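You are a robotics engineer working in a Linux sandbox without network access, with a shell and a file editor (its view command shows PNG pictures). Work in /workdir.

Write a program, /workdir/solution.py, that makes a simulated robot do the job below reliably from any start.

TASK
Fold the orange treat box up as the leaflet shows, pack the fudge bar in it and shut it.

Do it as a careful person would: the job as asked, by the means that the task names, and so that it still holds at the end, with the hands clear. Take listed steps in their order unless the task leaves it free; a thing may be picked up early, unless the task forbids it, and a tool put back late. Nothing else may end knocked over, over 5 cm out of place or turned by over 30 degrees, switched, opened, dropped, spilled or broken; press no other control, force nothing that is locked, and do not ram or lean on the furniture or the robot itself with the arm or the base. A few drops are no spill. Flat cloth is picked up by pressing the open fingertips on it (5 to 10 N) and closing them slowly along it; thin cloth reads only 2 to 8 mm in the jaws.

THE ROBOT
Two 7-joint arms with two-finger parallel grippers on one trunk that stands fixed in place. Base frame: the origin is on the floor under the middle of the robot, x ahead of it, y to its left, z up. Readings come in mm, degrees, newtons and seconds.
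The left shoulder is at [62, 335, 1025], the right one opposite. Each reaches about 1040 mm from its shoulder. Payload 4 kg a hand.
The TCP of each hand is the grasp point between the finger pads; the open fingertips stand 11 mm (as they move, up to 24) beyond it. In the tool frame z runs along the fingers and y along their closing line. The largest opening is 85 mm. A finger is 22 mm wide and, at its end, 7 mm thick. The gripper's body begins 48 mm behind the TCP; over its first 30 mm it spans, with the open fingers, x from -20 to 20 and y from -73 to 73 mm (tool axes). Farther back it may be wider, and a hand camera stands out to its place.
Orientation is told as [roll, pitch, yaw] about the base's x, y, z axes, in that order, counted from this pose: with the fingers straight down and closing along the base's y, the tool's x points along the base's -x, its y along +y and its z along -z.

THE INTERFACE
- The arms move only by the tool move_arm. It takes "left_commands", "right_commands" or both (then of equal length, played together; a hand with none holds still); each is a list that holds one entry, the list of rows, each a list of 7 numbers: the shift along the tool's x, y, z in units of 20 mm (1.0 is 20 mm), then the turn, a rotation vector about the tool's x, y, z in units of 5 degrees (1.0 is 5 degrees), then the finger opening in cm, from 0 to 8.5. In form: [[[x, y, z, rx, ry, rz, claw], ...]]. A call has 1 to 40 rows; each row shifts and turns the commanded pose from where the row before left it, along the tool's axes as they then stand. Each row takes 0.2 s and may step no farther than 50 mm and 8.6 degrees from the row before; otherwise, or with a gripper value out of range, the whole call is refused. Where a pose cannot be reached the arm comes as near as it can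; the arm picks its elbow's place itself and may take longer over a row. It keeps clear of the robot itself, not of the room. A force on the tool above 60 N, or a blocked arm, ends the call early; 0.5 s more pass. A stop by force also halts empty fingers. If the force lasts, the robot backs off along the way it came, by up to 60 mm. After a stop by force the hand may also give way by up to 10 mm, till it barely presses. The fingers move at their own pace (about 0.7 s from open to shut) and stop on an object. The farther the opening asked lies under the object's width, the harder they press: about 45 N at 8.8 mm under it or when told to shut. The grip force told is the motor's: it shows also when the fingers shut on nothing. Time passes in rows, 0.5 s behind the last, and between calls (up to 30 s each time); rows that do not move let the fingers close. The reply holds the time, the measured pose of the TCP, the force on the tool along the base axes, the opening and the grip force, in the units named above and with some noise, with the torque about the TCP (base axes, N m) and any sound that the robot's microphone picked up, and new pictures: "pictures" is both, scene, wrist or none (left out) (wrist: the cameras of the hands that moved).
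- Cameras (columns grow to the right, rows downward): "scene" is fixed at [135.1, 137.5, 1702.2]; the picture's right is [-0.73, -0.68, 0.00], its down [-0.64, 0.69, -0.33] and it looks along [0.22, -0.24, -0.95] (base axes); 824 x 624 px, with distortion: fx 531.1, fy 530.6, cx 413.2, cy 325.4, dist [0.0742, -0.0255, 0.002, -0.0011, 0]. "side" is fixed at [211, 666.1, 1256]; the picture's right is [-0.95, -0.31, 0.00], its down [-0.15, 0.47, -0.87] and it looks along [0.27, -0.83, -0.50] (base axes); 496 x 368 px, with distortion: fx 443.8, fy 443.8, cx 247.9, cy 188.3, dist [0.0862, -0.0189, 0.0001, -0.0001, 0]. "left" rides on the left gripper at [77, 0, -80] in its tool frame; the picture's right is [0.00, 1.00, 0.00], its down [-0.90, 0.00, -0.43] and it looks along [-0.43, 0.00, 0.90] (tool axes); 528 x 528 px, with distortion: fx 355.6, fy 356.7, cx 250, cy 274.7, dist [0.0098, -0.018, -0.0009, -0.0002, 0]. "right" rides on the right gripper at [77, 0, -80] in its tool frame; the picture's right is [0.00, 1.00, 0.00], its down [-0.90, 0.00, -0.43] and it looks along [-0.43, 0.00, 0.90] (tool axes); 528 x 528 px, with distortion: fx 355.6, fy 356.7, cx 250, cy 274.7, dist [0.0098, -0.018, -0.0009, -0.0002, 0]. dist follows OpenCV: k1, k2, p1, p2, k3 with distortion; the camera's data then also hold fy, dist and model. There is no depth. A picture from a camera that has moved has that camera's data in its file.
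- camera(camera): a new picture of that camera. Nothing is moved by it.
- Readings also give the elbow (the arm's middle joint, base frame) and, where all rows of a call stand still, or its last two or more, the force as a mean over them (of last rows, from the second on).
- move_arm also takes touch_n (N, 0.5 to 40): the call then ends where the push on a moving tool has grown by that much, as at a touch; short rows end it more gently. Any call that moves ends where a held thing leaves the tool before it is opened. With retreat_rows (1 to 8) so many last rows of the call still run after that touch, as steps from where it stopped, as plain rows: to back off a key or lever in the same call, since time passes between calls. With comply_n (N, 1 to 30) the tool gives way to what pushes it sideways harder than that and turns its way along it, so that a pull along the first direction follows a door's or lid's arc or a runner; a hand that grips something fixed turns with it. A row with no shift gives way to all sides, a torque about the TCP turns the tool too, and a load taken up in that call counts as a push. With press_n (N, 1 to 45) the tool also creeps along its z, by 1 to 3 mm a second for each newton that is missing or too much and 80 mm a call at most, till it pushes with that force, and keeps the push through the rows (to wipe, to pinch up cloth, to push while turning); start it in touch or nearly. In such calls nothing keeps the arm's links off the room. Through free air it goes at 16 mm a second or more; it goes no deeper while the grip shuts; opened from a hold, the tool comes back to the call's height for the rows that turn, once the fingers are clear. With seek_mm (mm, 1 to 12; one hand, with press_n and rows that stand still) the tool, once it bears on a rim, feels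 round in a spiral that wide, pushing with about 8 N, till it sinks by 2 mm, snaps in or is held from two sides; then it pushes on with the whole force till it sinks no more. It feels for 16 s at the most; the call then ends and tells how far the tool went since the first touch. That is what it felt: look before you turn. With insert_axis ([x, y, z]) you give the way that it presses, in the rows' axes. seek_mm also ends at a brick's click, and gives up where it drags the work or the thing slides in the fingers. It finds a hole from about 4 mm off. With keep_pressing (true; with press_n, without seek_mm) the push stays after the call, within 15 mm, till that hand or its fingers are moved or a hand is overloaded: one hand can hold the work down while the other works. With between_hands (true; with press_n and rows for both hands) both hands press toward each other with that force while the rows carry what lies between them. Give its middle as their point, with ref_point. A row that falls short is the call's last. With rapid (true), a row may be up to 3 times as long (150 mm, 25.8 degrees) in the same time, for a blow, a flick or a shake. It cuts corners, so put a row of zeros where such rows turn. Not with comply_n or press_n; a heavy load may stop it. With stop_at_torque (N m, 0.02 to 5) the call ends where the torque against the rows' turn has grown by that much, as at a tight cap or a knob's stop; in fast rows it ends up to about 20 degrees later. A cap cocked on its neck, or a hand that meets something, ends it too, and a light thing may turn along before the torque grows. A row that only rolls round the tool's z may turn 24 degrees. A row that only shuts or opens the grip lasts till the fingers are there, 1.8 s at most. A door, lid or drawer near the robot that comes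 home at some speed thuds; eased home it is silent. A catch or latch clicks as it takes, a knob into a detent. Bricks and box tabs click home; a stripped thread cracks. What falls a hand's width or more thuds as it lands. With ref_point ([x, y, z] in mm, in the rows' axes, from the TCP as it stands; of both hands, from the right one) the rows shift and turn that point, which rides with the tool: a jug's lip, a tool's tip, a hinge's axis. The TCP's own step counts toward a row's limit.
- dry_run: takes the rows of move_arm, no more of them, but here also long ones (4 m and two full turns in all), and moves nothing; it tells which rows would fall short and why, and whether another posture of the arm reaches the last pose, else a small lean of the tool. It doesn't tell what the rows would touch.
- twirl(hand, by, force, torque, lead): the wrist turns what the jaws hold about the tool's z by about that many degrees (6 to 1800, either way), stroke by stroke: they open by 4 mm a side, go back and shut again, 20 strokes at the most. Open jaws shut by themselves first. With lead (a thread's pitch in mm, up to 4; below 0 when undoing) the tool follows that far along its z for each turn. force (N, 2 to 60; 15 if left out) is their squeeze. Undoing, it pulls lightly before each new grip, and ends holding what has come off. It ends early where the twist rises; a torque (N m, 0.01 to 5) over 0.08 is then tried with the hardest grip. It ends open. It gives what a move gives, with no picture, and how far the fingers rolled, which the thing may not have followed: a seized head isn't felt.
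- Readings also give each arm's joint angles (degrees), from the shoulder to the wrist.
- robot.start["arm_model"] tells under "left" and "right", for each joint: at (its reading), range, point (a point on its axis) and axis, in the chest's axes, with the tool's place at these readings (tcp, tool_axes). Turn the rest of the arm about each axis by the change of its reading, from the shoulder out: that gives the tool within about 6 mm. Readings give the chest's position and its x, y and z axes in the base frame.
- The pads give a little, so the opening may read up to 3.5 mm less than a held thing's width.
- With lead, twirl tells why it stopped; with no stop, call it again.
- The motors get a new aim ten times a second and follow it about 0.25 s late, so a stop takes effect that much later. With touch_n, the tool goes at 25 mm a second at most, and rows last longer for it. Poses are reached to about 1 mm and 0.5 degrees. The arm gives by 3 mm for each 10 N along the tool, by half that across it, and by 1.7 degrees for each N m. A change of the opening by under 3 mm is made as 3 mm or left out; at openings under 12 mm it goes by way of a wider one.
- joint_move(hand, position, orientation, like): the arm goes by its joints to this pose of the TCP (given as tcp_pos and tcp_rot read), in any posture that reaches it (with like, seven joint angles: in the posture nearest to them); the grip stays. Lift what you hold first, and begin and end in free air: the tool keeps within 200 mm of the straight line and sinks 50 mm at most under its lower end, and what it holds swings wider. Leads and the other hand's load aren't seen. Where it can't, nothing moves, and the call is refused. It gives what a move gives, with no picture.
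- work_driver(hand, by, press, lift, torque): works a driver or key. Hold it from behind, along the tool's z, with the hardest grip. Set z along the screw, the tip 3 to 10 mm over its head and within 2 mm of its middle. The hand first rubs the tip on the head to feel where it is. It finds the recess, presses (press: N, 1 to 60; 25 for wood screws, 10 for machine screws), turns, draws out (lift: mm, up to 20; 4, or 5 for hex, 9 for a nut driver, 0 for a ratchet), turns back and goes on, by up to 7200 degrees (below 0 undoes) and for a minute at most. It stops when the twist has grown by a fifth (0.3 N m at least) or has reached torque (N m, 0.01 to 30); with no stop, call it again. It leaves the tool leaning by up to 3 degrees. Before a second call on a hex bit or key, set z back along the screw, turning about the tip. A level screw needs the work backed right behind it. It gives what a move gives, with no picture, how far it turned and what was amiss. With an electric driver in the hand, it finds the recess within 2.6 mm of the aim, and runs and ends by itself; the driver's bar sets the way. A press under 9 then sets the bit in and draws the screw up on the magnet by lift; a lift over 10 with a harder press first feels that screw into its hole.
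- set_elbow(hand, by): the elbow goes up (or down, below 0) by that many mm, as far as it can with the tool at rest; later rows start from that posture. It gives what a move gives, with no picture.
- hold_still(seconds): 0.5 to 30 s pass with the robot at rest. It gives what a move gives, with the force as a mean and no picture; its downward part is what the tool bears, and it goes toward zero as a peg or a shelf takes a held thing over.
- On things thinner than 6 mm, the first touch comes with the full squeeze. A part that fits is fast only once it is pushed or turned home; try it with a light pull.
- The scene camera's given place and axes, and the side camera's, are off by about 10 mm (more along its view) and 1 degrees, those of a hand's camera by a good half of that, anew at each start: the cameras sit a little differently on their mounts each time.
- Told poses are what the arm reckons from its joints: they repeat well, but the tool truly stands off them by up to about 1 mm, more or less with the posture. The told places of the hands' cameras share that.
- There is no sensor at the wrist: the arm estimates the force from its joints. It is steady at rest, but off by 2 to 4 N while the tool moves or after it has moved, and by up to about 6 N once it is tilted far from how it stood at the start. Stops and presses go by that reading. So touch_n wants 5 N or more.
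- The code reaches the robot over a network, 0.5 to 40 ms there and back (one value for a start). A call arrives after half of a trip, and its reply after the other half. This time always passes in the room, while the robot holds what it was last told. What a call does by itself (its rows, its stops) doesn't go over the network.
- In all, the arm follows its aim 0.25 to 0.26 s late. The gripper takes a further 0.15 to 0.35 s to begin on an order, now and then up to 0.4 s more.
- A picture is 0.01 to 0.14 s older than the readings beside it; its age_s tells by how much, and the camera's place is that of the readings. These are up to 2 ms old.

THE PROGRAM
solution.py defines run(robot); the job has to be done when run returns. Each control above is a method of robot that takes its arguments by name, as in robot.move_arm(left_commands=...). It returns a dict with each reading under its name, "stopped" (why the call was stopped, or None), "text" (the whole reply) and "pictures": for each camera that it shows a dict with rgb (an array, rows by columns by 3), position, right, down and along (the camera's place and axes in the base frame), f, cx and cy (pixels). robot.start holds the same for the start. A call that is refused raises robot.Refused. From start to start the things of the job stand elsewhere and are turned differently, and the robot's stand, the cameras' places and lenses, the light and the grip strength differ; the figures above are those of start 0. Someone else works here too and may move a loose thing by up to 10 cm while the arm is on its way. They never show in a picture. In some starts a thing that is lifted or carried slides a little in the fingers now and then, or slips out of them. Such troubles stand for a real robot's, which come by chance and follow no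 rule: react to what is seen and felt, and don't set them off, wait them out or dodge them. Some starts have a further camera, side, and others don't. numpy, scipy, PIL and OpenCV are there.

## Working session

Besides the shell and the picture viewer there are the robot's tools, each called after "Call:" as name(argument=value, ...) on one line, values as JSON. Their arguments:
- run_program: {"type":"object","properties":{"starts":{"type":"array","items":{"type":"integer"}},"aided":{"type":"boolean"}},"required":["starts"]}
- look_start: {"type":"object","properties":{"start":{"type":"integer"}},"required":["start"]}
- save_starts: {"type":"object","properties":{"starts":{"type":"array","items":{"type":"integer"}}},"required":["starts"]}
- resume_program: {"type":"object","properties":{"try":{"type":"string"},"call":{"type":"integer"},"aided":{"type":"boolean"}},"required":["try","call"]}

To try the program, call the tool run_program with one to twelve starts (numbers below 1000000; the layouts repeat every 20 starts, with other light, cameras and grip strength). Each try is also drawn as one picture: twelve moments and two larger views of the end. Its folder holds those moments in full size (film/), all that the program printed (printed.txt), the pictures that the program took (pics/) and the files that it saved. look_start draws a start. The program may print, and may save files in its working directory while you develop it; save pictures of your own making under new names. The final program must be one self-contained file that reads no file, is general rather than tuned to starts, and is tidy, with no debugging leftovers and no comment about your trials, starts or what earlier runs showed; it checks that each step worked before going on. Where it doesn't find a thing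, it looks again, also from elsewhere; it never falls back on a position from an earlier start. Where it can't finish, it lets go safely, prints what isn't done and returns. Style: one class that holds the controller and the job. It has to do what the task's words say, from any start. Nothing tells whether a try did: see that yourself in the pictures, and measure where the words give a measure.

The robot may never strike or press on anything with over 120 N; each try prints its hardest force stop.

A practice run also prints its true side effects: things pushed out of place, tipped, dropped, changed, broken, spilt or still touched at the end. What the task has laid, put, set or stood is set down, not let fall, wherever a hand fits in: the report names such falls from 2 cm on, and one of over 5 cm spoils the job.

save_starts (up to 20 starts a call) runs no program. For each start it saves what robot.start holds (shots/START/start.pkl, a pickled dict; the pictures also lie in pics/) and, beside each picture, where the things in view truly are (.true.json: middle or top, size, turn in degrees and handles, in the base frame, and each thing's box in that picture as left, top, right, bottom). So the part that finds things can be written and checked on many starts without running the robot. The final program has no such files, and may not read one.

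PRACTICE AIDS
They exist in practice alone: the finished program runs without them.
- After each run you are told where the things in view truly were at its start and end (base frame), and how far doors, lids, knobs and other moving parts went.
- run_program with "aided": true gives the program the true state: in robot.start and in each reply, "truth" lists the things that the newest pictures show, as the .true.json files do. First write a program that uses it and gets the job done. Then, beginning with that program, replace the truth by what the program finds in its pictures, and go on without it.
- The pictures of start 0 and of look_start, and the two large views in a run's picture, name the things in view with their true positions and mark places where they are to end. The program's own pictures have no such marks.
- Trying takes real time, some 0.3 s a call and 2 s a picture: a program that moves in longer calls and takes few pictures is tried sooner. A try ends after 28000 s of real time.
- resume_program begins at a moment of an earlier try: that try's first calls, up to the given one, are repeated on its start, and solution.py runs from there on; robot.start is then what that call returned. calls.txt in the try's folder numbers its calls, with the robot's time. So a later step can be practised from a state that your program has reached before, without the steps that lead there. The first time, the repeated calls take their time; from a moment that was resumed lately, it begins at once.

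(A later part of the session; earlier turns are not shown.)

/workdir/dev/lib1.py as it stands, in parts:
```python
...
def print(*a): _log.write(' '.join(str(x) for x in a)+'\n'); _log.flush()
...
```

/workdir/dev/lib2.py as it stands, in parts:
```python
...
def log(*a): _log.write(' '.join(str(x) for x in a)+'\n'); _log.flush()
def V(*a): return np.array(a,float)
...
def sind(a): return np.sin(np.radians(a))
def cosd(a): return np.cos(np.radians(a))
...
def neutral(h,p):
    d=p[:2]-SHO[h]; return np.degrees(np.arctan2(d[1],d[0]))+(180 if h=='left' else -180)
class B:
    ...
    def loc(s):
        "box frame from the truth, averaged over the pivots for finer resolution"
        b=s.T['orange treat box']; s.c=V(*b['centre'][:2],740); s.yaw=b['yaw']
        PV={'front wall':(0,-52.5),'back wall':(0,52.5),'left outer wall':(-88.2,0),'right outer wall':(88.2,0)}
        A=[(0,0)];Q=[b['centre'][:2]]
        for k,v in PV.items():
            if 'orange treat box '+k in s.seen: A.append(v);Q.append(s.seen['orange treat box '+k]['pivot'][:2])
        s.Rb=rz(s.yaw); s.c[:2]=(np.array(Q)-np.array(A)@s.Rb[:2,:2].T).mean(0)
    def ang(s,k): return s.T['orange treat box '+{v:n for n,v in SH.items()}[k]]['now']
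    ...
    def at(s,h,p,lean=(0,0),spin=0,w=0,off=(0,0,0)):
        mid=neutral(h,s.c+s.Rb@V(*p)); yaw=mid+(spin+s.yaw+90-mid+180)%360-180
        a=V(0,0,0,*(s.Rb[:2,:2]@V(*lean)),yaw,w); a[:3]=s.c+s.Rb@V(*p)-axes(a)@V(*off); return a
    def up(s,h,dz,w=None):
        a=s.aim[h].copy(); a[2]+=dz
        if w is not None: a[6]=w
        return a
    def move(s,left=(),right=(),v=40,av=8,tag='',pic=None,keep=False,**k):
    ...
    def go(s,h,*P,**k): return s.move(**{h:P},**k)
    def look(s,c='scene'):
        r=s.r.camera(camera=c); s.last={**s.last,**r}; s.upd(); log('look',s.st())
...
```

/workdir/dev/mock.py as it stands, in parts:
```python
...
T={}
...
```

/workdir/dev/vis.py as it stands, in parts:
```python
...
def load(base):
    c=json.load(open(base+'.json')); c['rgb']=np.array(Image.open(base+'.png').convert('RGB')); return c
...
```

```bash
cd /workdir; cat dev/lib2.py; cat dev/mk.sh dev/lg.sh
```

```text
import numpy as np
from scipy.spatial.transform import Rotation as Rot
np.set_printoptions(precision=1,suppress=True,linewidth=200)
R0=np.diag([-1.,1,-1]); H=('left','right')
_log=open('log.txt','w')
def log(*a): _log.write(' '.join(str(x) for x in a)+'\n'); _log.flush()
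def V(*a): return np.array(a,float)
def rz(a): return Rot.from_euler('z',a,degrees=True).as_matrix()
def tip(w): return 11+np.sqrt(57.5**2-(w/2-5.5)**2)-44
def sind(a): return np.sin(np.radians(a))
def cosd(a): return np.cos(np.radians(a))
def axes(a): return Rot.from_rotvec([-a[4],a[3],0],degrees=True).as_matrix()@rz(a[5])@R0
def tcp(a): return a[:3]-axes(a)[:,2]*tip(a[6])
SH={'front wall':'F','back wall':'B','left front ear':'lfe','left back ear':'lbe','right front ear':'rfe','right back ear':'rbe','left outer wall':'LO','left wall top':'LT','left inner wall':'LI','right outer wall':'RO','right wall top':'RT','right inner wall':'RI','lid':'lid','left lid wing':'lw','right lid wing':'rw','tuck flap':'tuck'}
def spheres(a):
    w=a[6]/2;t=tip(a[6]);S=[]
    for s in(-1,1):
        for x in(-6,6): S+=[(x,s*(w+5),t-d,5.5) for d in(6,16,26,36)]
        k=np.array([s*(w+22),t-50]);e=np.array([s*(55+w*.15),-65-w*.5])
        S+=[(0,s*(w+8),t-44,13)]+[(x,*(k+(e-k)*u),9) for u in(0,.33,.66,1) for x in(-8,8)]
    S+=[(0,0,-68,22),(0,-22,-80,22),(0,22,-80,22),(0,0,-120,39),(0,0,-150,39),(0,0,-190,40),(0,0,-230,44),(0,0,-270,48),(0,0,-310,52),(-42,0,-94,16),(-42,0,-112,16),(80,0,-100,22),(55,0,-115,8)]+[(60,y,-155,22) for y in(-28,0,28)]
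    S=np.array(S); return tcp(a)+V(0,0,max(0,742-a[2]))+S[:,:3]@axes(a).T,S[:,3]
def gap(a,b):
    (P,r),(Q,s)=spheres(a),spheres(b); return (np.linalg.norm(P[:,None]-Q[None],axis=2)-r[:,None]-s[None]).min()
SHO={'left':V(62,335),'right':V(62,-335)}
def neutral(h,p):
    d=p[:2]-SHO[h]; return np.degrees(np.arctan2(d[1],d[0]))+(180 if h=='left' else -180)
class B:
    def __init__(s,robot):
        s.r=robot; s.last=robot.start; s.n=0; s.aim={}; s.clicks=0; s.T={}; s.Rb=rz(-90); s.yaw=-90; s.c=V(0,0,740); s.upd(); fresh=s.last['time']<0.1
        for h,k in zip(H,(1,-1)):
            if fresh:
                s.last=robot.joint_move(hand=h,position=[400,k*200,1020],orientation=[0,0,k*150],like=[0,20,-25,88,10,74,0]); s.n+=1
            j=s.last[h+'_joint angles']; s.aim[h]=V(0,0,0,0,0,0,min(85,round(s.last[h+'_width'])))
            s.aim[h][5]=neutral(h,V(*s.last[h+'_tcp_pos']))-k*j[6]
            s.aim[h]=s.meas(h); log(h,s.aim[h],V(*j))
    def meas(s,h):
        R=Rot.from_euler('xyz',s.last[h+'_tcp_rot'],degrees=True).as_matrix()@R0; up=-R[:,2]; a=s.aim[h].copy()
        n=np.hypot(up[0],up[1]); a[3:5]=up[:2]*np.degrees(np.arctan2(n,up[2]))/max(n,1e-9)
        Y=Rot.from_rotvec([a[4],-a[3],0],degrees=True).as_matrix()@R@R0
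        a[5]+=(np.degrees(np.arctan2(Y[1,0],Y[0,0]))-a[5]+180)%360-180
        a[:3]=s.last[h+'_tcp_pos']+R[:,2]*tip(a[6]); return a
    def upd(s):
        s.seen={t['name']:t for t in s.last.get('truth') or []}; s.T.update(s.seen)
    def loc(s):
        "box frame from the truth, averaged over the pivots for finer resolution"
        b=s.T['orange treat box']; s.c=V(*b['centre'][:2],740); s.yaw=b['yaw']
        PV={'front wall':(0,-52.5),'back wall':(0,52.5),'left outer wall':(-88.2,0),'right outer wall':(88.2,0)}
        A=[(0,0)];Q=[b['centre'][:2]]
        for k,v in PV.items():
            if 'orange treat box '+k in s.seen: A.append(v);Q.append(s.seen['orange treat box '+k]['pivot'][:2])
        s.Rb=rz(s.yaw); s.c[:2]=(np.array(Q)-np.array(A)@s.Rb[:2,:2].T).mean(0)
    def ang(s,k): return s.T['orange treat box '+{v:n for n,v in SH.items()}[k]]['now']
    def st(s):
        b=s.seen.get('orange treat box')
        if b: d=s.Rb.T@(b['centre']-s.c)
        return (f"box[{d[0]:.0f} {d[1]:.0f} {d[2]:.0f}] {(b['yaw']-s.yaw+180)%360-180:.0f} t{b['tilt']} " if b else '')+' '.join(f"{v}={s.seen['orange treat box '+k]['now']:.0f}" for k,v in SH.items() if 'orange treat box '+k in s.seen and abs(s.seen['orange treat box '+k]['now'])>1.5)
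    def at(s,h,p,lean=(0,0),spin=0,w=0,off=(0,0,0)):
        mid=neutral(h,s.c+s.Rb@V(*p)); yaw=mid+(spin+s.yaw+90-mid+180)%360-180
        a=V(0,0,0,*(s.Rb[:2,:2]@V(*lean)),yaw,w); a[:3]=s.c+s.Rb@V(*p)-axes(a)@V(*off); return a
    def up(s,h,dz,w=None):
        a=s.aim[h].copy(); a[2]+=dz
        if w is not None: a[6]=w
        return a
    def move(s,left=(),right=(),v=40,av=8,tag='',pic=None,keep=False,**k):
        paths={h:list(p) for h,p in zip(H,(left,right)) if len(p)}
        n=max(map(len,paths.values())); seq={h:[s.aim[h]] for h in paths}
        for i in range(n):
            ends={h:(seq[h][-1],P[min(i,len(P)-1)]) for h,P in paths.items()}
            m=int(np.ceil(max(max(1,np.linalg.norm(b[:3]-a[:3])/v,(np.linalg.norm(b[3:5]-a[3:5])+abs(b[5]-a[5]))/av) for a,b in ends.values())))
            for h,(a,b) in ends.items():
                for j in range(1,m+1): seq[h].append(a+(b-a)*j/m)
        rows={h:[[float(x) for x in(*(axes(a).T@(tcp(b)-tcp(a))/20),*(Rot.from_matrix(axes(a).T@axes(b)).as_rotvec(degrees=True)/5),b[6]/10)] for a,b in zip(S,S[1:])] for h,S in seq.items()}
        N=len(next(iter(rows.values())))
        g=min(gap(*[seq[h][i] if h in seq else s.aim[h] for h in H]) for i in range(1,N+1))
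        low=min((lambda P,r:(P[:,2]-r)[r>6].min())(*spheres(a)) for S in seq.values() for a in S)-740
        for i in range(0,N,40):
            kk=dict(k)
            if i+40>=N and pic: kk['pictures']=pic
            s.last=s.r.move_arm(**{h+'_commands':[rows[h][i:i+40]] for h in rows},**kk); s.n+=1; s.clicks+=s.last['text'].count('click')
            if s.last['stopped'] or 'out of reach' in s.last['text']: break
        if s.last['stopped'] and 'held thing' in s.last['text'] and not keep:
            import re; j=i+int(re.search(r'row (\d+)',s.last['text']).group(1)) if re.search(r'row (\d+)',s.last['text']) else N
            rest={h:seq[h][min(j,N):] if h in seq else [s.aim[h]] for h in H}; log('  benign stop',tag,j,N)
            for h in H: s.aim[h]=rest[h][0].copy(); s.aim[h]=s.meas(h)
            return s.move(**rest,v=v,av=av,tag=tag,pic=pic,**k)
        s.upd(); out=f'{s.n} {tag} '
        for h in H:
            F=s.Rb.T@s.last[h+'_wrist_force']
            if h in paths:
                s.aim[h]=seq[h][min(N,i+40)].copy(); m=s.meas(h); e=m-s.aim[h]
                j=V(*s.last[h+'_joint angles']); out+=f'J{np.round(j).astype(int)} ' if (np.abs(j)>V(165,118,165,138,165,109,165)).any() or j[5]<18 else ''
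                out+=f"{h[0].upper()} e{s.Rb.T@e[:3]} r{np.linalg.norm(e[3:6]):.1f} F{np.round(F).astype(int)} w{s.last[h+'_width']:.0f} "
                if np.linalg.norm(F)<6 and abs(e[2])>5: s.aim[h]=m; out+='RESYNC '
                if 'press_n' in k or 'out of reach' in s.last['text']: s.aim[h]=m
            elif np.linalg.norm(F)>6: out+=f"({h[0]} F{np.round(F).astype(int)}) "
        if s.last['stopped']:
            for h in H: s.aim[h]=s.meas(h)
        extra=[l for l in s.last['text'].split('\n') if not any(l.startswith(x) for x in('time','left_','right_','chest','left joints allow','right joints allow'))]
        log(out,f'GAP{g:.0f}' if g<15 else '',f'LOW{low:.0f}' if low<5 else '','|',s.st() if pic else '',*extra)
        return s.last
    def go(s,h,*P,**k): return s.move(**{h:P},**k)
    def look(s,c='scene'):
        r=s.r.camera(camera=c); s.last={**s.last,**r}; s.upd(); log('look',s.st())
L,R='left','right'
#!/bin/bash
cd /workdir; cat dev/lib2.py dev/e.py > solution.py; python3 -m py_compile solution.py && echo ok
python3 /workdir/dev/mock.py
#!/bin/bash
d=$(ls -d /workdir/runs/* | sort -V | tail -${2:-1} | head -1); echo $d
grep -E "${1:-.}" $d/log.txt | sed 's/\.0,/,/g; s/\.0\]/]/g; s/  */ /g; s/\[ /[/g' | sed -E 's/[LR] e\[-?[01]\.[0-9]? -?[01]\.[0-9]? -?[01]\.?[0-9]?\] r0\.[0-9] //g; s/ w0//g; s/\([lr] F[^)]*\) //g; s/ t0//; s/-0 /0 /g' | cut -c1-${3:-200}
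```

```bash
cd /workdir; cat dev/e_022.py; echo ------; cat dev/e_034.py; echo -----; diff dev/e_034.py dev/e.py
```

```text
L,R='left','right'
def arc(a0,a1,step=6): return np.linspace(a0,a1,int(np.ceil(abs(a1-a0)/step))+1)[1:]
def wrap(a): return (a+180)%360-180
def front(b,pen=14,top=146):
    hold=lambda z,y=24:b.at(R,(0,y,z),(17,36),-115)
    two=lambda u,z:b.at(L,(0,-52.5-u,z),(0,0),0,50,(-11,0,0))
    lift=lambda u,z,l=0:b.at(L,(-24,-52.5-u,z),(0,-l),0,0,(-11,0,0))
    b.move([two(80,120),two(60,15)],[hold(120),hold(20)])
    b.go(R,hold(-17),v=4,tag='hold',pic='both'); c=b.c.copy(); b.loc(); b.go(L,two(54,-1.5),v=4)
    b.move([two(49-pen,-1.5)],[hold(-17,15)],v=5,tag='push',pic='wrist')
    b.go(L,*[two(49*cosd(t)-pen*cosd(t),49*sind(t)-pen*sind(t)*.5) for t in arc(0,42,6)],v=8,tag='stroke1',pic='wrist')
    b.move([two(45,42),lift(62,30)],[hold(-10)],v=15,tag='rel',pic='both')
    a=b.ang('F'); b.loc(); u=49*cosd(a)+1.4*sind(a); z=max(49*sind(a)-14,-.5); dz=49*sind(a)-z
    b.go(L,lift(u+6,z+3),lift(u+4,z),v=15)
    b.go(L,lift(u-5,z),*[lift(49*cosd(t)+1.4*sind(t)-5*(90-t)/(90-a),49*sind(t)-dz) for t in arc(a,90,10)],v=10,tag='stroke2',pic='both')
    P=lambda t:lift(36*cosd(t)+1.5*sind(t),1.4+36*sind(t)-1.5*cosd(t),np.clip((t-90)*.6,0,22))
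    for a0,a1 in((90,146),): b.go(L,*map(P,arc(a0,a1,10)),v=10,tag='over',pic='both')
    b.go(L,*map(P,arc(top,60,15)),lift(60,60),lift(80,150,0),v=25,tag='rel',pic='both')
    b.go(R,hold(20),b.at(R,(60,120,190),(0,0),-90),tag='off',pic='both')
class Stop(Exception): pass
def need(c,t):
    if not c: log('ABORT',t); raise Stop
def lever(b,pen=6):
    hold=lambda z:b.at(R,(0,76,z),(17,36),-115)
    two=lambda r,t,dz=0:b.at(L,(0,52.5-r*cosd(t),r*sind(t)+dz),(0,0),0,50,(-11,0,0))
    b.move([two(185,0,120),two(165,0,15)],[hold(120),hold(20)])
    b.move([two(159,0,-1.5)],[hold(-8)],v=4,tag='hold')
    b.go(L,two(154-pen,0,-1.5),v=5,tag='push',pic='wrist')
    b.go(L,*[two(154-pen,t) for t in arc(0,50,4)],v=20,tag='lever',pic='both')
    b.go(L,*[two(154-pen,t) for t in arc(50,22,6)],two(172,22),two(185,0,60),v=20,tag='rel',pic='both')
    b.go(R,hold(20),hold(80),v=15,tag='off',pic='both'); b.loc()
def back(b,X=-35):
    b.look(); b.loc()
    hold=lambda z:b.at(L,(-122,-18,z),(-45,0),-90)
    lift=lambda u,z,l=0:b.at(R,(X,52.5+u,z),(0,l),0,0,(11,0,0))
    b.move([b.at(L,(-150,-50,150),(-20,0),-120),hold(60),hold(15)],[lift(205,170),lift(205,120),lift(205,100)])
    b.go(L,hold(0),v=4,tag='hold',pic='both')
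    a=b.ang('B'); r=193.5; b.loc(); u=r*cosd(a); z=r*sind(a); dz=min(20,z)
    b.go(R,lift(u+12,z+3),lift(u+5,z-dz),v=15)
    b.go(R,lift(u-3,z-dz),*[lift(r*cosd(t)-3,r*sind(t)-dz) for t in arc(a,90,8)],v=25,tag='s90',pic='both')
    P=lambda q,t,l=0:lift(q*cosd(t)+1.5*sind(t),1.4+q*sind(t)-1.5*cosd(t),l)
    b.go(R,*[P(r-dz,t) for t in arc(90,144,8)],v=25,tag=f'over',pic='both')
    b.go(R,*[P(r-dz,t) for t in arc(144,55,8)],lift(130,220),v=40,tag='rel',pic='both')
    b.move([hold(20),hold(100),b.at(L,(-200,-50,150),(-10,0),-90)],[b.at(R,(200,150,230),(0,0),90),b.at(R,(230,80,150),(10,0),90)],tag='off',pic='both')
    need(b.ang('B')>55,'back')
def place(b,C):
    b.look(); b.loc(); c0,y0=b.c.copy(),b.yaw
    P=lambda z,w:b.at(L,(-45,-56,z),(0,-8),-90,w)
    b.go(L,b.at(L,(-120,-90,130),(0,-8),-90,50),P(100,50),P(25,50)); b.go(L,P(25,0),tag='pinch',pic='both')
    b.c=V(*C,740); b.yaw=-90; b.Rb=rz(-90)
    b.go(L,P(25,0),v=20,tag='placed',pic='both'); b.go(L,P(25,40)); b.go(L,P(100,40),b.at(L,(-180,-50,150),(0,0),-90,0),tag='up',pic='both')
def ears(b,s):
    h,o=(R,L) if s>0 else (L,R); b.look(); b.loc()
    hold=lambda z:b.at(o,(-s*122,0,z),(-s*35,0),-s*90)
    b.go(o,hold(120),hold(15)); b.go(o,hold(-1),v=4,tag='hold')
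    for e in(1,-1):
        P=lambda a,c,z,lx,ly:b.at(h,(s*(85+a),e*(52.5-c),z),(s*lx,-e*ly*(1 if e>0 else 0)),s*90)
        b.go(h,P(100,-50,90,35,0),P(34,-50,12,35,0),P(34,-20,12,35,0))
        b.go(h,P(38,0,12,35,0),P(34,18,12,30,5),P(20,30,12,20,12),P(0,32,12,12,18),v=10,tag='e90',pic='both')
        b.go(h,P(-20,28,12,5,20),P(-32,17,12,0,20),P(-34,8,12,0,20),v=10,tag='e180',pic='both')
        b.go(h,P(-34,25,20,0,20),P(-30,45,75,0,20),P(-10,55,110,10,20),P(90,55,120,30,5),v=25,tag='out',pic='both')
    b.go(o,hold(20),hold(100),tag='off',pic='both')
def run(robot):
    b=B(robot); b.loc()
    try:
        lever(b); front(b); back(b); place(b,(485,-40)); ears(b,1); ears(b,-1)
    except Stop: pass
------
L,R='left','right'
def arc(a0,a1,step=6): return np.linspace(a0,a1,int(np.ceil(abs(a1-a0)/step))+1)[1:]
def wrap(a): return (a+180)%360-180
class Stop(Exception): pass
def need(c,t):
    if not c: log('ABORT',t); raise Stop
def hold_base(b,s):
    o=L if s>0 else R
    return o,lambda z:b.at(o,(-s*25,-8,z),(-s*25,-5),-s*90)
def edge(b,s):
    N='R' if s>0 else 'L'; o,t,i=b.ang(N+'O'),b.ang(N+'T'),b.ang(N+'I')
    return 88.2+49.1*cosd(o)+6.9*cosd(o+t)+48.3*cosd(o+t+i),49.1*sind(o)+6.9*sind(o+t)+48.3*sind(o+t+i)
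def curl(b,s,pen=11):
    h=R if s>0 else L; o,hold=hold_base(b,s); b.look(); b.loc()
    O=lambda x,z,w=36,t=12:b.at(h,(s*x,0,z),(s*t,0),0,w,(0,-s*w/2,0))
    b.move(**{o:[hold(130)],h:[O(205,140)]})
    b.move(**{h:[O(205,130),O(205,70),O(203,15)],o:[hold(70),hold(70),hold(15)]}); b.move(**{h:[O(198,0)],o:[hold(-9)]},v=5,tag='hold')
    b.go(h,O(192.5-pen,0),v=4,tag='push',pic='wrist')
    def E(f,k=1):
        p=max(0,f-12); t=min(f/2,13); return O(137.3+6.9*cosd(t)+48.3*cosd(f)-k*np.interp(f,(30,70),(pen,7))*cosd(p),6.9*sind(t)+48.3*sind(f)-k*3.5*sind(p)+min(f/10,1))
    for f0,f1 in((0,70),(70,90),(90,108)): b.go(h,*map(E,arc(f0,f1,7)),v=7,tag='curl',pic='wrist')
    b.go(h,E(105,-3),O(165,75),O(200,70,70,20),tag='rel',pic='both')
def crease(b,s):
    h=R if s>0 else L; b.look(); b.loc(); x,z=edge(b,s); need(z>8,'edge')
    O=lambda x,z,w=50,t=12:b.at(h,(s*x,0,z),(s*t,0),0,w,(0,-s*w/2,0))
    Q=lambda o,w=0,d=4:b.at(h,(s*(88.2+56*cosd(o)),0,1.4+56*sind(o)+d),(0,0),0,w)
    P=lambda o,l,w=0,d=2:b.at(h,(s*(88.2+49.1*cosd(o)),0,1.4+49.1*sind(o)),(-s*l,0),0,w,(0,0,d))
    b.go(h,O(x+10,z+10,70,20),O(x+10,max(1,z-28),70,20),v=15)
    b.go(h,O(x-5,max(1,z-28),70,20),O(165,10,50,10),Q(0,30,7),v=10,tag='a',pic='both')
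    b.go(h,*[Q(0,0,5)]*4,tag='pinch',pic='both')
    b.go(h,*[Q(o,0,5) for o in arc(0,90,9)],v=10,tag='O',pic='both')
    b.go(h,*[Q(90,7,5)]*5,tag='loose',pic='wrist'); b.go(h,P(90,0,7),v=4,tag='slide',pic='wrist'); b.go(h,*[P(90,0)]*4,tag='pinch',pic='both')
    b.go(h,*[P(o,(90-o)*.36) for o in arc(90,12,8)],v=8,tag='T',pic='both')
    b.go(h,P(20,12),P(28,0),*[P(28,0,30)]*3,P(28,0,40,75),b.at(h,(s*190,-10,130),(s*10,0),0,0),v=20,tag='rel',pic='both')
    o,hold=hold_base(b,s); b.go(o,hold(15),hold(110))
def clamp(b,s):
    o,hold=hold_base(b,s); b.look(); b.loc()
    def C(t,dz):
        (y1,z1),(y0,z0)=[(e*(52.5+q*cosd(t)-a*sind(t)),1.4+q*sind(t)+a*cosd(t)) for e,a,q in((1,35,40),(-1,44,34.1))]
        return b.at(o,(-s*87,(y0+y1)/2,(z0+z1)/2+dz),(-s*5,-np.degrees(np.arctan2(z1-z0,y1-y0))),-s*90,min(85,np.hypot(y1-y0,z1-z0)-4))
    t0=min(b.ang('F'),b.ang('B'))-3
    h=R if s>0 else L; b.move(**{o:[C(t0,90)],h:[b.at(h,(s*190,0,130),(s*20,0),0,38)]}); b.go(o,C(t0,8)); b.go(o,C(t0,-3),v=4,tag='land',pic='both')
    b.go(o,*[C(t,-4.5) for t in arc(t0,92,7) for _ in range(3)],tag='clamp',pic='both')
def roll(b,s):
    h=R if s>0 else L; b.loc(); x,z=edge(b,s); log('edge',V(x,z))
    O=lambda x,z,w,t:b.at(h,(s*x,-3,z),(s*t,-6),0,w,(0,-s*w/2,0))
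    A=lambda o,w=38,t=38,g=1.4:O(88.2+43*cosd(o)+g*sind(o),1.4+43*sind(o)-g*cosd(o),w,t)
    b.go(h,O(200,120,38,30),O(185,30,38,38)); b.go(h,O(150,26,38,38),O(130,28,38,38),*map(A,arc(40,90,10)),v=10,tag='O',pic='both')
    b.go(h,A(90,38,0),O(89.6,28,38,0),av=5,v=6,tag='down',pic='both')
    b.go(h,*[O(89.6 if w>10 else 84.8+w/2,z,w,0) for w,z in((30,26),(24,22),(19,16),(14,12),(10,12),(5,12)) for _ in range(3)],v=6,tag='pinch',pic='both')
    P=lambda z,w,x=84.8:b.at(h,(s*x,-3,z),(0,-6),0,w)
    b.go(h,*[P(12,25)]*3,P(75,25),*[P(70,0)]*3,P(58,0),tag='above',pic='both')
    b.go(h,P(39,0),v=3,tag='press',pic='both'); b.go(h,P(45,0),v=3)
def run(robot):
    b=B(robot); b.loc()
    try:
        b.go(R,b.up(R,30)); b.go(L,b.up(L,30))
        for s in(1,-1): curl(b,s); crease(b,s)
        clamp(b,1); roll(b,1); b.go(L,b.up(L,20),b.up(L,90),tag='off',pic='both'); roll(b,-1)
        b.move([b.up(L,60)],[b.up(R,60)],tag='off',pic='both')
    except Stop: pass
-----
55,61c55,63
<     b=B(robot); b.loc()
<     try:
<         b.go(R,b.up(R,30)); b.go(L,b.up(L,30))
<         for s in(1,-1): curl(b,s); crease(b,s)
<         clamp(b,1); roll(b,1); b.go(L,b.up(L,20),b.up(L,90),tag='off',pic='both'); roll(b,-1)
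<         b.move([b.up(L,60)],[b.up(R,60)],tag='off',pic='both')
<     except Stop: pass
---
>     b=B(robot); b.look(); b.loc(); h=L; s=-1
>     O=lambda x,z,w,t:b.at(h,(s*x,-3,z),(s*t,-6),0,w,(0,-s*w/2,0))
>     P=lambda z,w,x=84.8:b.at(h,(s*x,-3,z),(0,-6),0,w)
>     b.go(h,*[O(89.6,z,w,0) for w,z in((30,26),(24,24),(19,24),(14,24)) for _ in range(3)],v=6,tag='pinch',pic='both')
>     b.go(h,*[P(24,6.5)]*4,tag='tight',pic='both')
>     for z in(18,12,6,2): b.go(h,P(z,6.5),v=3,tag=f'drag{z}',pic='both')
>     b.go(h,*[P(10,25)]*3,P(75,25),*[P(70,0)]*3,P(58,0),tag='above',pic='both')
>     b.go(h,P(39,0),v=3,tag='press',pic='both'); b.go(h,P(45,0),v=3)
>     b.move([b.up(L,60)],[b.up(R,60)],tag='off',pic='both')
```

```bash
cd /workdir; cat runs/015_start1/solution.py | sed -n '/^L,R=/,$p' | head -80; tail -3 runs/035_start1/calls.txt; cat runs/035_start1/log.txt | cut -c1-260; ls runs/035_start1 runs/035_start1/pics | head -60
```

```text
L,R='left','right'
L,R='left','right'
def arc(a0,a1,step=6): return np.linspace(a0,a1,int(np.ceil(abs(a1-a0)/step))+1)[1:]
def wrap(a): return (a+180)%360-180
def cage(b,C):
    b.look(); b.loc(); c0,y0=b.c.copy(),b.yaw; by=wrap(-90-y0)
    opts=[]
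    for sy in(1,-1):
        for sx in(1,-1):       # left hand at (sx*140, sx*sy*65)
            phi=wrap(y0+np.degrees(np.arctan2(sx*sy*65,sx*140))-90)
            if abs(phi)<95:
                d=np.clip(phi+by,-95,95)-phi; opts.append((abs(by-d)+.1*max(abs(phi),abs(phi+d)),sx,sy,d))
    _,sx,sy,d=min(opts); log('cage',sx,sy,d)
    def P(h,u,z,out=0):
        k=sx if h==L else -sx; c=c0+(V(*C,740)-c0)*u; yaw=y0+d*u
        p=c+rz(yaw)@V(k*(139+out),k*sy*(64.5+out),z)
        mid=neutral(h,p); base=y0+d/2+90; base=mid+(base-mid+90)%180-90
        return V(*p,0,0,base+d*(u-.5),0)
    b.move(*[[P(h,0,120,6),P(h,0,12,6)] for h in H])
    b.move(*[[P(h,0,-.5,6),P(h,0,-.5,6),P(h,0,-.5,0)] for h in H],v=5,tag='in',pic='both')
    U=np.linspace(0,1,int(abs(d)/6)+3)[1:]
    b.move(*[[P(h,u,-.5) for u in U] for h in H],v=20,tag='turn',pic='both')
    b.move(*[[P(h,1,0,5),P(h,1,120,5)] for h in H],tag='up')
    b.look(); b.loc(); log(b.c,b.yaw)
def front(b,pen=13):
    hold=lambda z:b.at(R,(0,14,z),(17,36),-115)
    lift=lambda u,z,l=0:b.at(L,(0,-52.5-u,z),(0,-l),180,50,(11,0,0))
    b.move([lift(80,120),lift(60,15)],[hold(120),hold(20)])
    b.move([lift(54,-0.5)],[hold(-11)],v=4,tag='hold')
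    u=49-pen; P=[lift(*p) for p in((49-pen/2,-.5),(u,-.5),(u,-.5),(u-1,12),(u-5,23),(26,29),(15,32))]
    b.go(L,*P,v=50,tag='lift60',pic='both')
    if b.ang('F')<40: return
    for a0,a1 in((70,100),(100,140),(140,168)):
        b.go(L,*[lift(38*cosd(t)+1.5*sind(t),1.4+38*sind(t)-1.5*cosd(t),min(30,(t-70)*.5)) for t in arc(a0,a1,10)],v=10,tag=f'f{a1}',pic='both')
    b.go(L,lift(-10,40,30),lift(40,90,10),lift(80,150,0),v=15,tag='rel',pic='both')
    b.go(R,hold(20),b.at(R,(60,120,150),(0,0),-90),tag='off',pic='both')
def run(robot):
    b=B(robot); b.loc()
    cage(b,(375,-70)); front(b)
133 303.9 s move_arm
134 304.9 s move_arm
135 306.5 s move_arm
left [487.4  33.5 771.   -6.5   0.   -0.2  39. ] [ 23.8  44.5 -21.4  96.   30.   40.3 118.6]
right [ 485.6 -119.6  792.2   -6.1   -0.2    0.     0. ] [  5.5  40.9 -34.4 104.4  39.3  41.4 117.9]
look box[36 489 1] 0 t0 F=88 lfe=90 lbe=90 rfe=90 rbe=90 LO=90 LT=65 LI=63 RO=90 RT=91 RI=90
1 pinch L e[ 0.1 -0.4 -1.2] r0.4 F[ 1  0 -1] w14 (r F[-1 -1 12])    | box[-0 -0 2] 0 t0 F=88 lfe=89 lbe=89 rfe=89 rbe=89 LO=89 LT=73 LI=98 RO=90 RT=93 RI=88
2 tight L e[-0.3  0.  -1.1] r0.3 F[0 0 0] w10 (r F[-1 -1 13])    | box[-0 1 2] 0 t0 F=87 lfe=90 lbe=90 rfe=89 rbe=89 LO=90 LT=71 LI=109 RO=90 RT=94 RI=87
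3 drag18 L e[-0.3  0.   4.9] r0.3 F[-2 -2 10] w10 (r F[-1 -1 12])    | box[-0 1 1] 0 t0 F=87 lfe=90 lbe=90 rfe=89 rbe=89 LO=90 LT=71 LI=110 RO=90 RT=94 RI=87
4 drag12 L e[-0.1  0.1 10.6] r0.1 F[-4 -5 22] w9 (r F[-1  0 12])    | box[-0 1 1] 0 t0 F=87 lfe=90 lbe=90 rfe=89 rbe=89 LO=90 LT=71 LI=109 RO=90 RT=94 RI=87
5 drag6 L e[ 0.   1.2 12.4] r0.3 F[-6 -4 24] w10 (r F[-1  0 12])    | box[-0 1 1] 0 t0 F=87 lfe=90 lbe=90 rfe=89 rbe=89 LO=90 LT=72 LI=108 RO=90 RT=94 RI=87
6 drag2 L e[ 0.1  2.2 12.7] r0.4 F[-7 -3 24] w10 (r F[-1  0 12])    | box[-0 1 1] 0 t0 F=87 lfe=90 lbe=90 rfe=89 rbe=89 LO=90 LT=73 LI=107 RO=90 RT=94 RI=87
7 above L e[ 0.6 -0.4 -1.3] r0.3 F[ 1  1 -1] w0 (r F[-1 -1 13])    | box[-0 1 2] 0 t0 lfe=90 lbe=90 rfe=89 rbe=89 LO=90 LT=72 LI=107 RO=90 RT=94 RI=87
8 press L e[ 2.4 -0.6 13.2] r0.5 F[-2 -6 26] w0 (r F[-1  0 12])    | box[-0 1 1] 0 t0 lfe=90 lbe=90 rfe=89 rbe=89 LO=91 LT=92 LI=89 RO=90 RT=94 RI=87 heard: click, click
9  L e[ 2.4 -0.6  7.3] r0.5 F[ 0 -4 16] w0 (r F[-1  0 12])    | 
10 off L e[ 0.6  0.2 -2. ] r0.4 F[ 1  0 -1] w0 R e[ 2.1 -0.5 -7.5] r0.3 F[ 0 -1 -1] w0 RESYNC    | box[-0 1 1] 0 t0 lfe=89 lbe=89 rfe=89 rbe=89 LO=89 LT=91 LI=88 RO=89 RT=92 RI=87
runs/035_start1:
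calls.txt
film
film.png
log.txt
pics
printed.txt
solution.py

runs/035_start1/pics:
161_left.json
161_left.png
161_scene.json
161_scene.png
162_scene.json
162_scene.png
163_left.json
163_left.png
163_scene.json
163_scene.png
164_left.json
164_left.png
164_scene.json
164_scene.png
165_left.json
165_left.png
165_scene.json
165_scene.png
166_left.json
166_left.png
166_scene.json
166_scene.png
167_left.json
167_left.png
167_scene.json
167_scene.png
168_left.json
168_left.png
168_scene.json
168_scene.png
169_left.json
169_left.png
169_scene.json
169_scene.png
170_left.json
170_left.png
170_scene.json
170_scene.png
172_left.json
172_left.png
172_right.json
172_right.png
172_scene.json
172_scene.png
```

View /workdir/start0/pics/000_scene.png

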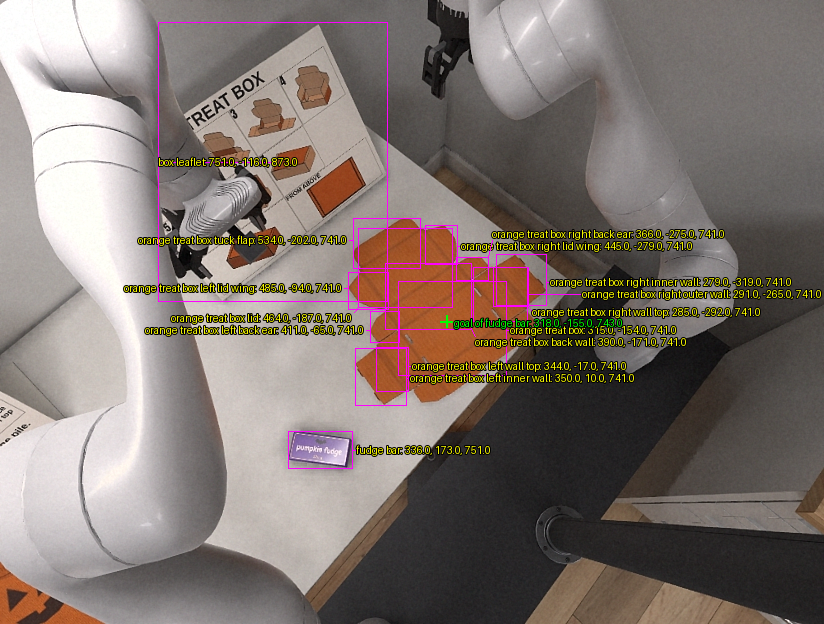

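View /workdir/runs/035_start1/film.png

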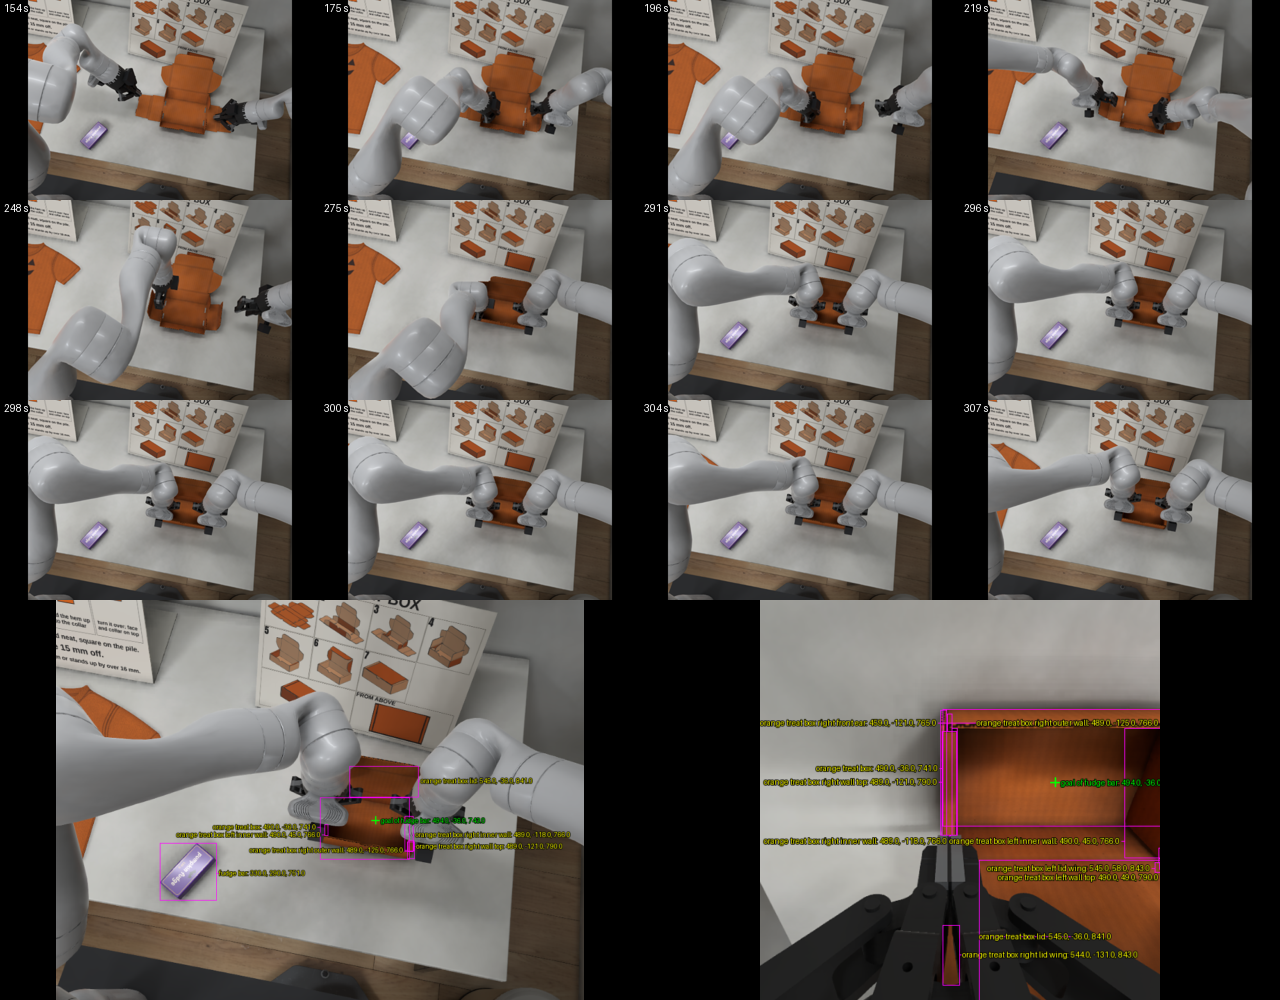

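```bash
cd /workdir; cat dev/mont.py dev/mock.py; cat shots/1/000_scene.true.json 2>/dev/null | head -c 2500; ls shots/1 shots/1/pics
```

```text
import sys
from PIL import Image
# usage: mont.py out cols size file[:x0,y0,x1,y1] ...
out,cols,size=sys.argv[1],int(sys.argv[2]),int(sys.argv[3]); ims=[]
for a in sys.argv[4:]:
    f,_,c=a.partition(':'); im=Image.open(f).convert('RGB')
    if c: im=im.crop(tuple(map(int,c.split(','))))
    s=size/im.size[0]; ims.append(im.resize((size,int(im.size[1]*s)),Image.LANCZOS))
h=max(i.size[1] for i in ims); W=Image.new('RGB',(cols*size,h*((len(ims)+cols-1)//cols)))
for j,i in enumerate(ims): W.paste(i,((j%cols)*size,(j//cols)*h))
W.save(out)
"runs solution.py against a kinematic stand-in with static truth, to catch Python errors"
import sys,os,json,glob,runpy,numpy as np
from scipy.spatial.transform import Rotation as Rot
R0=np.diag([-1.,1,-1])
T={}
for t in json.load(open('/workdir/shots/1/scene.true.json' if os.path.exists('/workdir/shots/1/scene.true.json') else glob.glob('/workdir/shots/1/**/*scene*.true.json',recursive=True)[0]))['things']: T[t['name']]=t
for k in ['front wall','back wall','lid','tuck flap']+[a+b for a in('left ','right ') for b in('front ear','back ear','outer wall','wall top','inner wall','lid wing')]:
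    T['orange treat box '+k]=dict(name='orange treat box '+k,now=60 if 'wall' in k and 'outer' not in k and 'top' not in k else 0,pivot=[488,-38,741],centre=[488,-38,741])
T['orange treat box'].update(centre=[488,-38,741],yaw=-90)
class M:
    class Refused(Exception): pass
    def __init__(s):
        s.p={'left':np.array([490.,60,900]),'right':np.array([490.,-200,900])}; s.R={'left':R0.copy(),'right':R0.copy()}; s.w={'left':0,'right':0}; s.t=1; s.start=s.rep()
    def rep(s):
        d=dict(time=s.t,stopped=None,text='',truth=list(T.values()),pictures={})
        for h in s.p: d.update({h+'_tcp_pos':s.p[h].copy(),h+'_tcp_rot':Rot.from_matrix(s.R[h]@R0).as_euler('xyz',degrees=True),h+'_width':s.w[h],h+'_wrist_force':np.zeros(3),h+'_moment':np.zeros(3),h+'_grasp_force':0,h+'_joint angles':[0,20,-25,88,10,74,0]})
        return d
    def camera(s,camera): return s.rep()
    def hold_still(s,**k): return s.rep()
    def move_arm(s,left_commands=None,right_commands=None,**k):
        for h,c in(('left',left_commands),('right',right_commands)):
            for r in (c[0] if c else []):
                r=np.array(r); assert np.linalg.norm(r[:3])*20<=50 and np.linalg.norm(r[3:6])*5<=8.6 and 0<=r[6]<=8.5,r
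                s.p[h]=s.p[h]+s.R[h]@r[:3]*20; s.R[h]=s.R[h]@Rot.from_rotvec(r[3:6]*5,degrees=True).as_matrix(); s.w[h]=r[6]*10
        return s.rep()
os.makedirs('/tmp/mock',exist_ok=True); os.chdir('/tmp/mock')
runpy.run_path('/workdir/solution.py')['run'](M())
print('mock ok',' | '.join(l.split(' L e')[0].split(' R e')[0][:14]+' '+' '.join(w for w in l.split() if w[:3] in('GAP','LOW')) for l in open('log.txt') if 'GAP' in l or 'LOW' in l or 'ABORT' in l))
shots/1:
pics
start.pkl

shots/1/pics:
000_left.json
000_left.png
000_left.true.json
000_right.json
000_right.png
000_right.true.json
000_scene.json
000_scene.png
000_scene.true.json
000_side.json
000_side.png
000_side.true.json
```

```bash
cd /workdir; cat dev/kin.py; python3 - <<'E'
import json
for t in json.load(open('shots/1/pics/000_scene.true.json'))['things']:
    if any(k in t['name'] for k in('fudge','lid','tuck')) or t['name']=='orange treat box': print(t)
E
```

```text
import numpy as np,pickle
from scipy.spatial.transform import Rotation as Rot
AM=pickle.load(open('/workdir/shots/0/start.pkl','rb'))['arm_model']
def rod(a,t):
    K=np.array([[0,-a[2],a[1]],[a[2],0,-a[0]],[-a[1],a[0],0]]); return np.eye(3)+np.sin(t)*K+(1-np.cos(t))*K@K
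class Arm:
    def __init__(s,h):
        m=AM[h]; s.q0=np.radians(m['at']); s.lim=np.radians(m['range']); s.P=np.array(m['point'])+[0,0,1025]
        s.A=np.array(m['axis']); s.A/=np.linalg.norm(s.A,axis=1)[:,None]; s.t=np.array(m['tcp'])+[0,0,1025]; s.T=np.array(m['tool_axes']).T
    def fk(s,q):
        R=np.eye(3);t=np.zeros(3);P=[];A=[]
        for i in range(7):
            P.append(R@s.P[i]+t);A.append(R@s.A[i]); r=rod(s.A[i],q[i]-s.q0[i]); t=t+R@(s.P[i]-r@s.P[i]); R=R@r
        return R@s.t+t,R@s.T,np.array(P),np.array(A)
    def ik(s,p,R,q,it=60,null=0.3):
        mid=s.lim.mean(1);half=(s.lim[:,1]-s.lim[:,0])/2
        for k in range(it):
            t,T,P,A=s.fk(q); e=np.r_[(p-t)/300,Rot.from_matrix(R@T.T).as_rotvec()]
            J=np.vstack([np.cross(A,t-P).T/300,A.T]); Ji=J.T@np.linalg.inv(J@J.T+1e-4*np.eye(6))
            u=(q-mid)/half; g=-np.sign(u)*np.abs(u)**7*(null if k<it-8 else 0)
            d=Ji@e+(np.eye(7)-Ji@J)@g; d*=min(1,0.3/np.abs(d).max()); q=np.clip(q+d,s.lim[:,0],s.lim[:,1])
        t,T,P,A=s.fk(q)
        return q,np.linalg.norm(p-t)+300*Rot.from_matrix(R@T.T).magnitude()
{'name': 'orange treat box', 'centre': [427.0, -17.0, 741.0], 'size': [176.0, 105.0, 3.0], 'yaw': -173.0, 'tilt': 0, 'foot_top_z': [740.0, 743.0], 'box': [417, 327, 508, 468]}
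{'name': 'fudge bar', 'centre': [330.0, 290.0, 751.0], 'size': [100.0, 48.0, 22.0], 'yaw': 151.0, 'tilt': 0, 'foot_top_z': [740.0, 762.0], 'box': [162, 379, 250, 468]}
{'name': 'orange treat box lid', 'centre': [446.0, -168.0, 741.0], 'moves': 'turns', 'axis': [-0.99, -0.12, 0.0], 'pivot': [439.0, -118.0, 741.0], 'now': -0.0, 'shut_open': [90.0, 0.0], 'box': [544, 342, 628, 468]}
{'name': 'orange treat box left lid wing', 'centre': [540.0, -158.0, 741.0], 'handles': [[555.0, -167.0, 741.0]], 'moves': 'turns', 'axis': [0.12, -0.99, 0.0], 'pivot': [522.0, -157.0, 741.0], 'now': 0.0, 'shut_open': [90.0, 0.0], 'box': [547, 319, 605, 345]}
{'name': 'orange treat box right lid wing', 'centre': [352.0, -181.0, 741.0], 'handles': [[339.0, -194.0, 741.0]], 'moves': 'turns', 'axis': [-0.12, 0.99, 0.0], 'pivot': [369.0, -176.0, 741.0], 'now': 0.0, 'shut_open': [90.0, 0.0], 'box': [546, 461, 622, 499]}
{'name': 'orange treat box tuck flap', 'centre': [454.0, -240.0, 741.0], 'handles': [[456.0, -253.0, 741.0]], 'moves': 'turns', 'axis': [-0.99, -0.12, 0.0], 'pivot': [452.0, -219.0, 741.0], 'now': -0.0, 'shut_open': [90.0, 0.0], 'box': [624, 351, 662, 465]}
```

```bash
cd /workdir
cat dev/vis.py; cat dev/top.py | head -40
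```

```text
import json,numpy as np,cv2
from PIL import Image
def load(base):
    c=json.load(open(base+'.json')); c['rgb']=np.array(Image.open(base+'.png').convert('RGB')); return c
def proj(c,P):
    P=np.asarray(P,float); d=P-np.array(c['position'])
    z=d@np.array(c['along']); x=d@np.array(c['right'])/z; y=d@np.array(c['down'])/z
    k1,k2,p1,p2,k3=c['dist']; r=x*x+y*y; g=1+k1*r+k2*r*r+k3*r**3
    return np.stack([c['f']*(x*g+2*p1*x*y+p2*(r+2*x*x))+c['cx'],c['fy']*(y*g+p1*(r+2*y*y)+2*p2*x*y)+c['cy']],-1)
def rect(c,cen,yaw,xr,yr,z,s):
    a=np.radians(yaw); X,Y=np.meshgrid(np.arange(xr[0],xr[1],1/s),np.arange(yr[1],yr[0],-1/s))
    P=np.stack([cen[0]+X*np.cos(a)-Y*np.sin(a),cen[1]+X*np.sin(a)+Y*np.cos(a),X*0+z],-1)
    uv=proj(c,P).astype(np.float32)
    return cv2.remap(c['rgb'],uv[...,0],uv[...,1],cv2.INTER_CUBIC)
import sys,json,numpy as np,cv2
sys.path.insert(0,'dev'); from vis import *
ims=[]
for i in range(20):
    c=load(f'shots/{i}/pics/000_scene'); t={x['name']:x for x in json.load(open(f'shots/{i}/pics/000_scene.true.json'))['things']}
    s=.36; im=rect(c,(0,0),-90,(-450,550),(100,850),740,s).copy()
    px=lambda p:(int((450-p[1])*s),int((850-p[0])*s))
    for sub in('left','right','side'):
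        try:
            for x in json.load(open(f'shots/{i}/pics/000_{sub}.true.json'))['things']: t.setdefault(x['name'],x)
        except FileNotFoundError: pass
    b=t['orange treat box']; a=np.radians(b['yaw']); Rb=np.array([[np.cos(a),-np.sin(a)],[np.sin(a),np.cos(a)]])
    h=[(85,-101),(110,-99),(133,-84),(133,-54),(192,-47),(192,47),(133,54),(133,84),(110,99),(80,103),(116,148),(116,185),(71,200),(71,246)]
    o=np.array(h+[(-x,y) for x,y in h[::-1]])@Rb.T+b['centre'][:2]
    cv2.polylines(im,[np.array([px(p) for p in o])],True,(0,0,255),1)
    cv2.circle(im,px((400,-60)),int(230*s),(0,160,0),1)
    if 'fudge bar' in t: cv2.circle(im,px(t['fudge bar']['centre']),4,(255,0,255),-1)
    cv2.putText(im,str(i),(3,16),0,.6,(255,255,0),2); ims.append(im)
    l=t.get('box leaflet',{}); print(i,b['centre'][:2],b['yaw'],t.get('fudge bar',{}).get('centre'),l.get('centre'),l.get('yaw'))
Image.fromarray(np.vstack([np.hstack(ims[k:k+4]) for k in range(0,20,4)])).save('dev/top.png')
```

```bash
cd /workdir; cp dev/e.py dev/e_035.py; cat > dev/e.py <<'E'
def arc(a0,a1,step=6): return np.linspace(a0,a1,int(np.ceil(abs(a1-a0)/step))+1)[1:]
def wrap(a): return (a+180)%360-180
class Stop(Exception): pass
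def need(c,t):
    if not c: log('ABORT',t); raise Stop
def fud(b):
    f=b.T['fudge bar']; log('fudge',b.Rb.T@(f['centre']-b.c),wrap(f['yaw']-b.yaw),f['tilt'])
def pack(b):
    b.move([b.up(L,110)],[b.up(R,110)]); b.move([b.at(L,(-250,0,200),(0,0),90,80)],[b.at(R,(250,0,200),(0,0),180,30)]); b.look(); b.loc()
    f=b.T['fudge bar']; p=V(*f['centre'][:2],740); mid=neutral(L,p); yaw=mid+(f['yaw']-mid+90)%180-90
    G=lambda z,w:V(*p[:2],740+z,0,0,yaw,w)
    b.go(L,G(150,70),G(40,70)); b.go(L,G(9,70),v=10,tag='down',pic='both'); b.go(L,*[G(9,w) for w in(56,56,56,45,45,45,45)],tag='grip',pic='both'); log(b.last['left_width'],b.last['left_grasp_force'])
    b.go(L,G(110,45),v=20,tag='lift',pic='both'); fud(b)
    P=lambda z,w,y=-8:b.at(L,(0,y-(z-22)*.12,z),(0,-7),90,w)
    b.go(L,b.at(L,(-150,-40,110),(0,-7),90,45),P(100,45),tag='over',pic='both'); fud(b)
    for z in(50,35,28,22): b.go(L,P(z,45),v=8,tag=f'z{z}',pic='both'); fud(b)
    b.go(L,*[P(22,53)]*5,tag='open',pic='both'); b.go(L,P(100,53),v=15,tag='up',pic='both'); fud(b)
    b.go(L,b.at(L,(-150,-40,130),(0,0),90,30),b.at(L,(-200,0,200),(0,0),90,30),tag='off',pic='both'); fud(b)
def lidpt(x,r,phi,u=0): return (x,52.5-r*sind(phi)-u*cosd(phi),50.5+r*cosd(phi)-u*sind(phi))
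def wings(b,top=50):
    b.look(); b.loc(); p0=b.ang('B')+b.ang('lid')-90
    W=lambda s,a,phi,w,r=67,out=0:b.at(R if s>0 else L,lidpt(s*(77+out),r,phi),(0,-phi),-s*(90+a),w,(30,0,0))
    both=lambda P,**k:b.move([W(-1,*p) for p in P],[W(1,*p) for p in P],**k)
    both([(0,p0,30,170,60),(0,p0,30,120,10)]); both([(0,p0,30,67)],v=15,tag='in',pic='both')
    both([(0,p0,0)]*5,tag='pinch',pic='both')
    for a0,a1 in((0,45),(45,96)): both([(a,p0,0) for a in arc(a0,a1,7)],tag='fold',pic='both')
    for a0,a1 in((p0,25),(25,40),(40,top)): both([(96,p,0) for p in arc(a0,a1,5)],tag='pitch',pic='both')
    b.go(R,*[W(1,96,top,10)]*4,W(1,96,top,10,97),v=15,tag='relR',pic='both')
    D=lambda phi,dz=0,r=70:b.at(R,V(*lidpt(35,r,phi,-1.4))+V(0,0,dz),(8,8),180,0,(-11,0,0))
    b.go(R,W(1,96,top,10,97,70),b.at(R,(150,0,170),(8,8),180,0),D(top,60),D(top,8)); b.go(R,D(top,-1),v=4,tag='onlid',pic='both')
    b.go(L,*[W(-1,96,top,10)]*4,W(-1,96,top,10,97),v=15,tag='relL',pic='both')
    b.go(L,W(-1,96,top,10,97,70),b.at(L,(-200,0,170),(0,0),180,0),tag='away',pic='both')
    for a0,a1 in((top,70),(70,87)): b.go(R,*[D(p) for p in arc(a0,a1,5)],v=10,tag='lid',pic='both')
    b.go(R,D(87,25),D(87,100),v=8,tag='rel',pic='both'); b.go(R,b.at(R,(200,0,170),(0,0),180,0),tag='off',pic='both')
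def run(robot):
    b=B(robot); b.loc()
    try: pack(b); wings(b)
    except Stop: pass
E
dev/mk.sh
```

```text
ok
mock ok 16 in GAP10 | 17 pinch GAP10 | 18 fold GAP11
```

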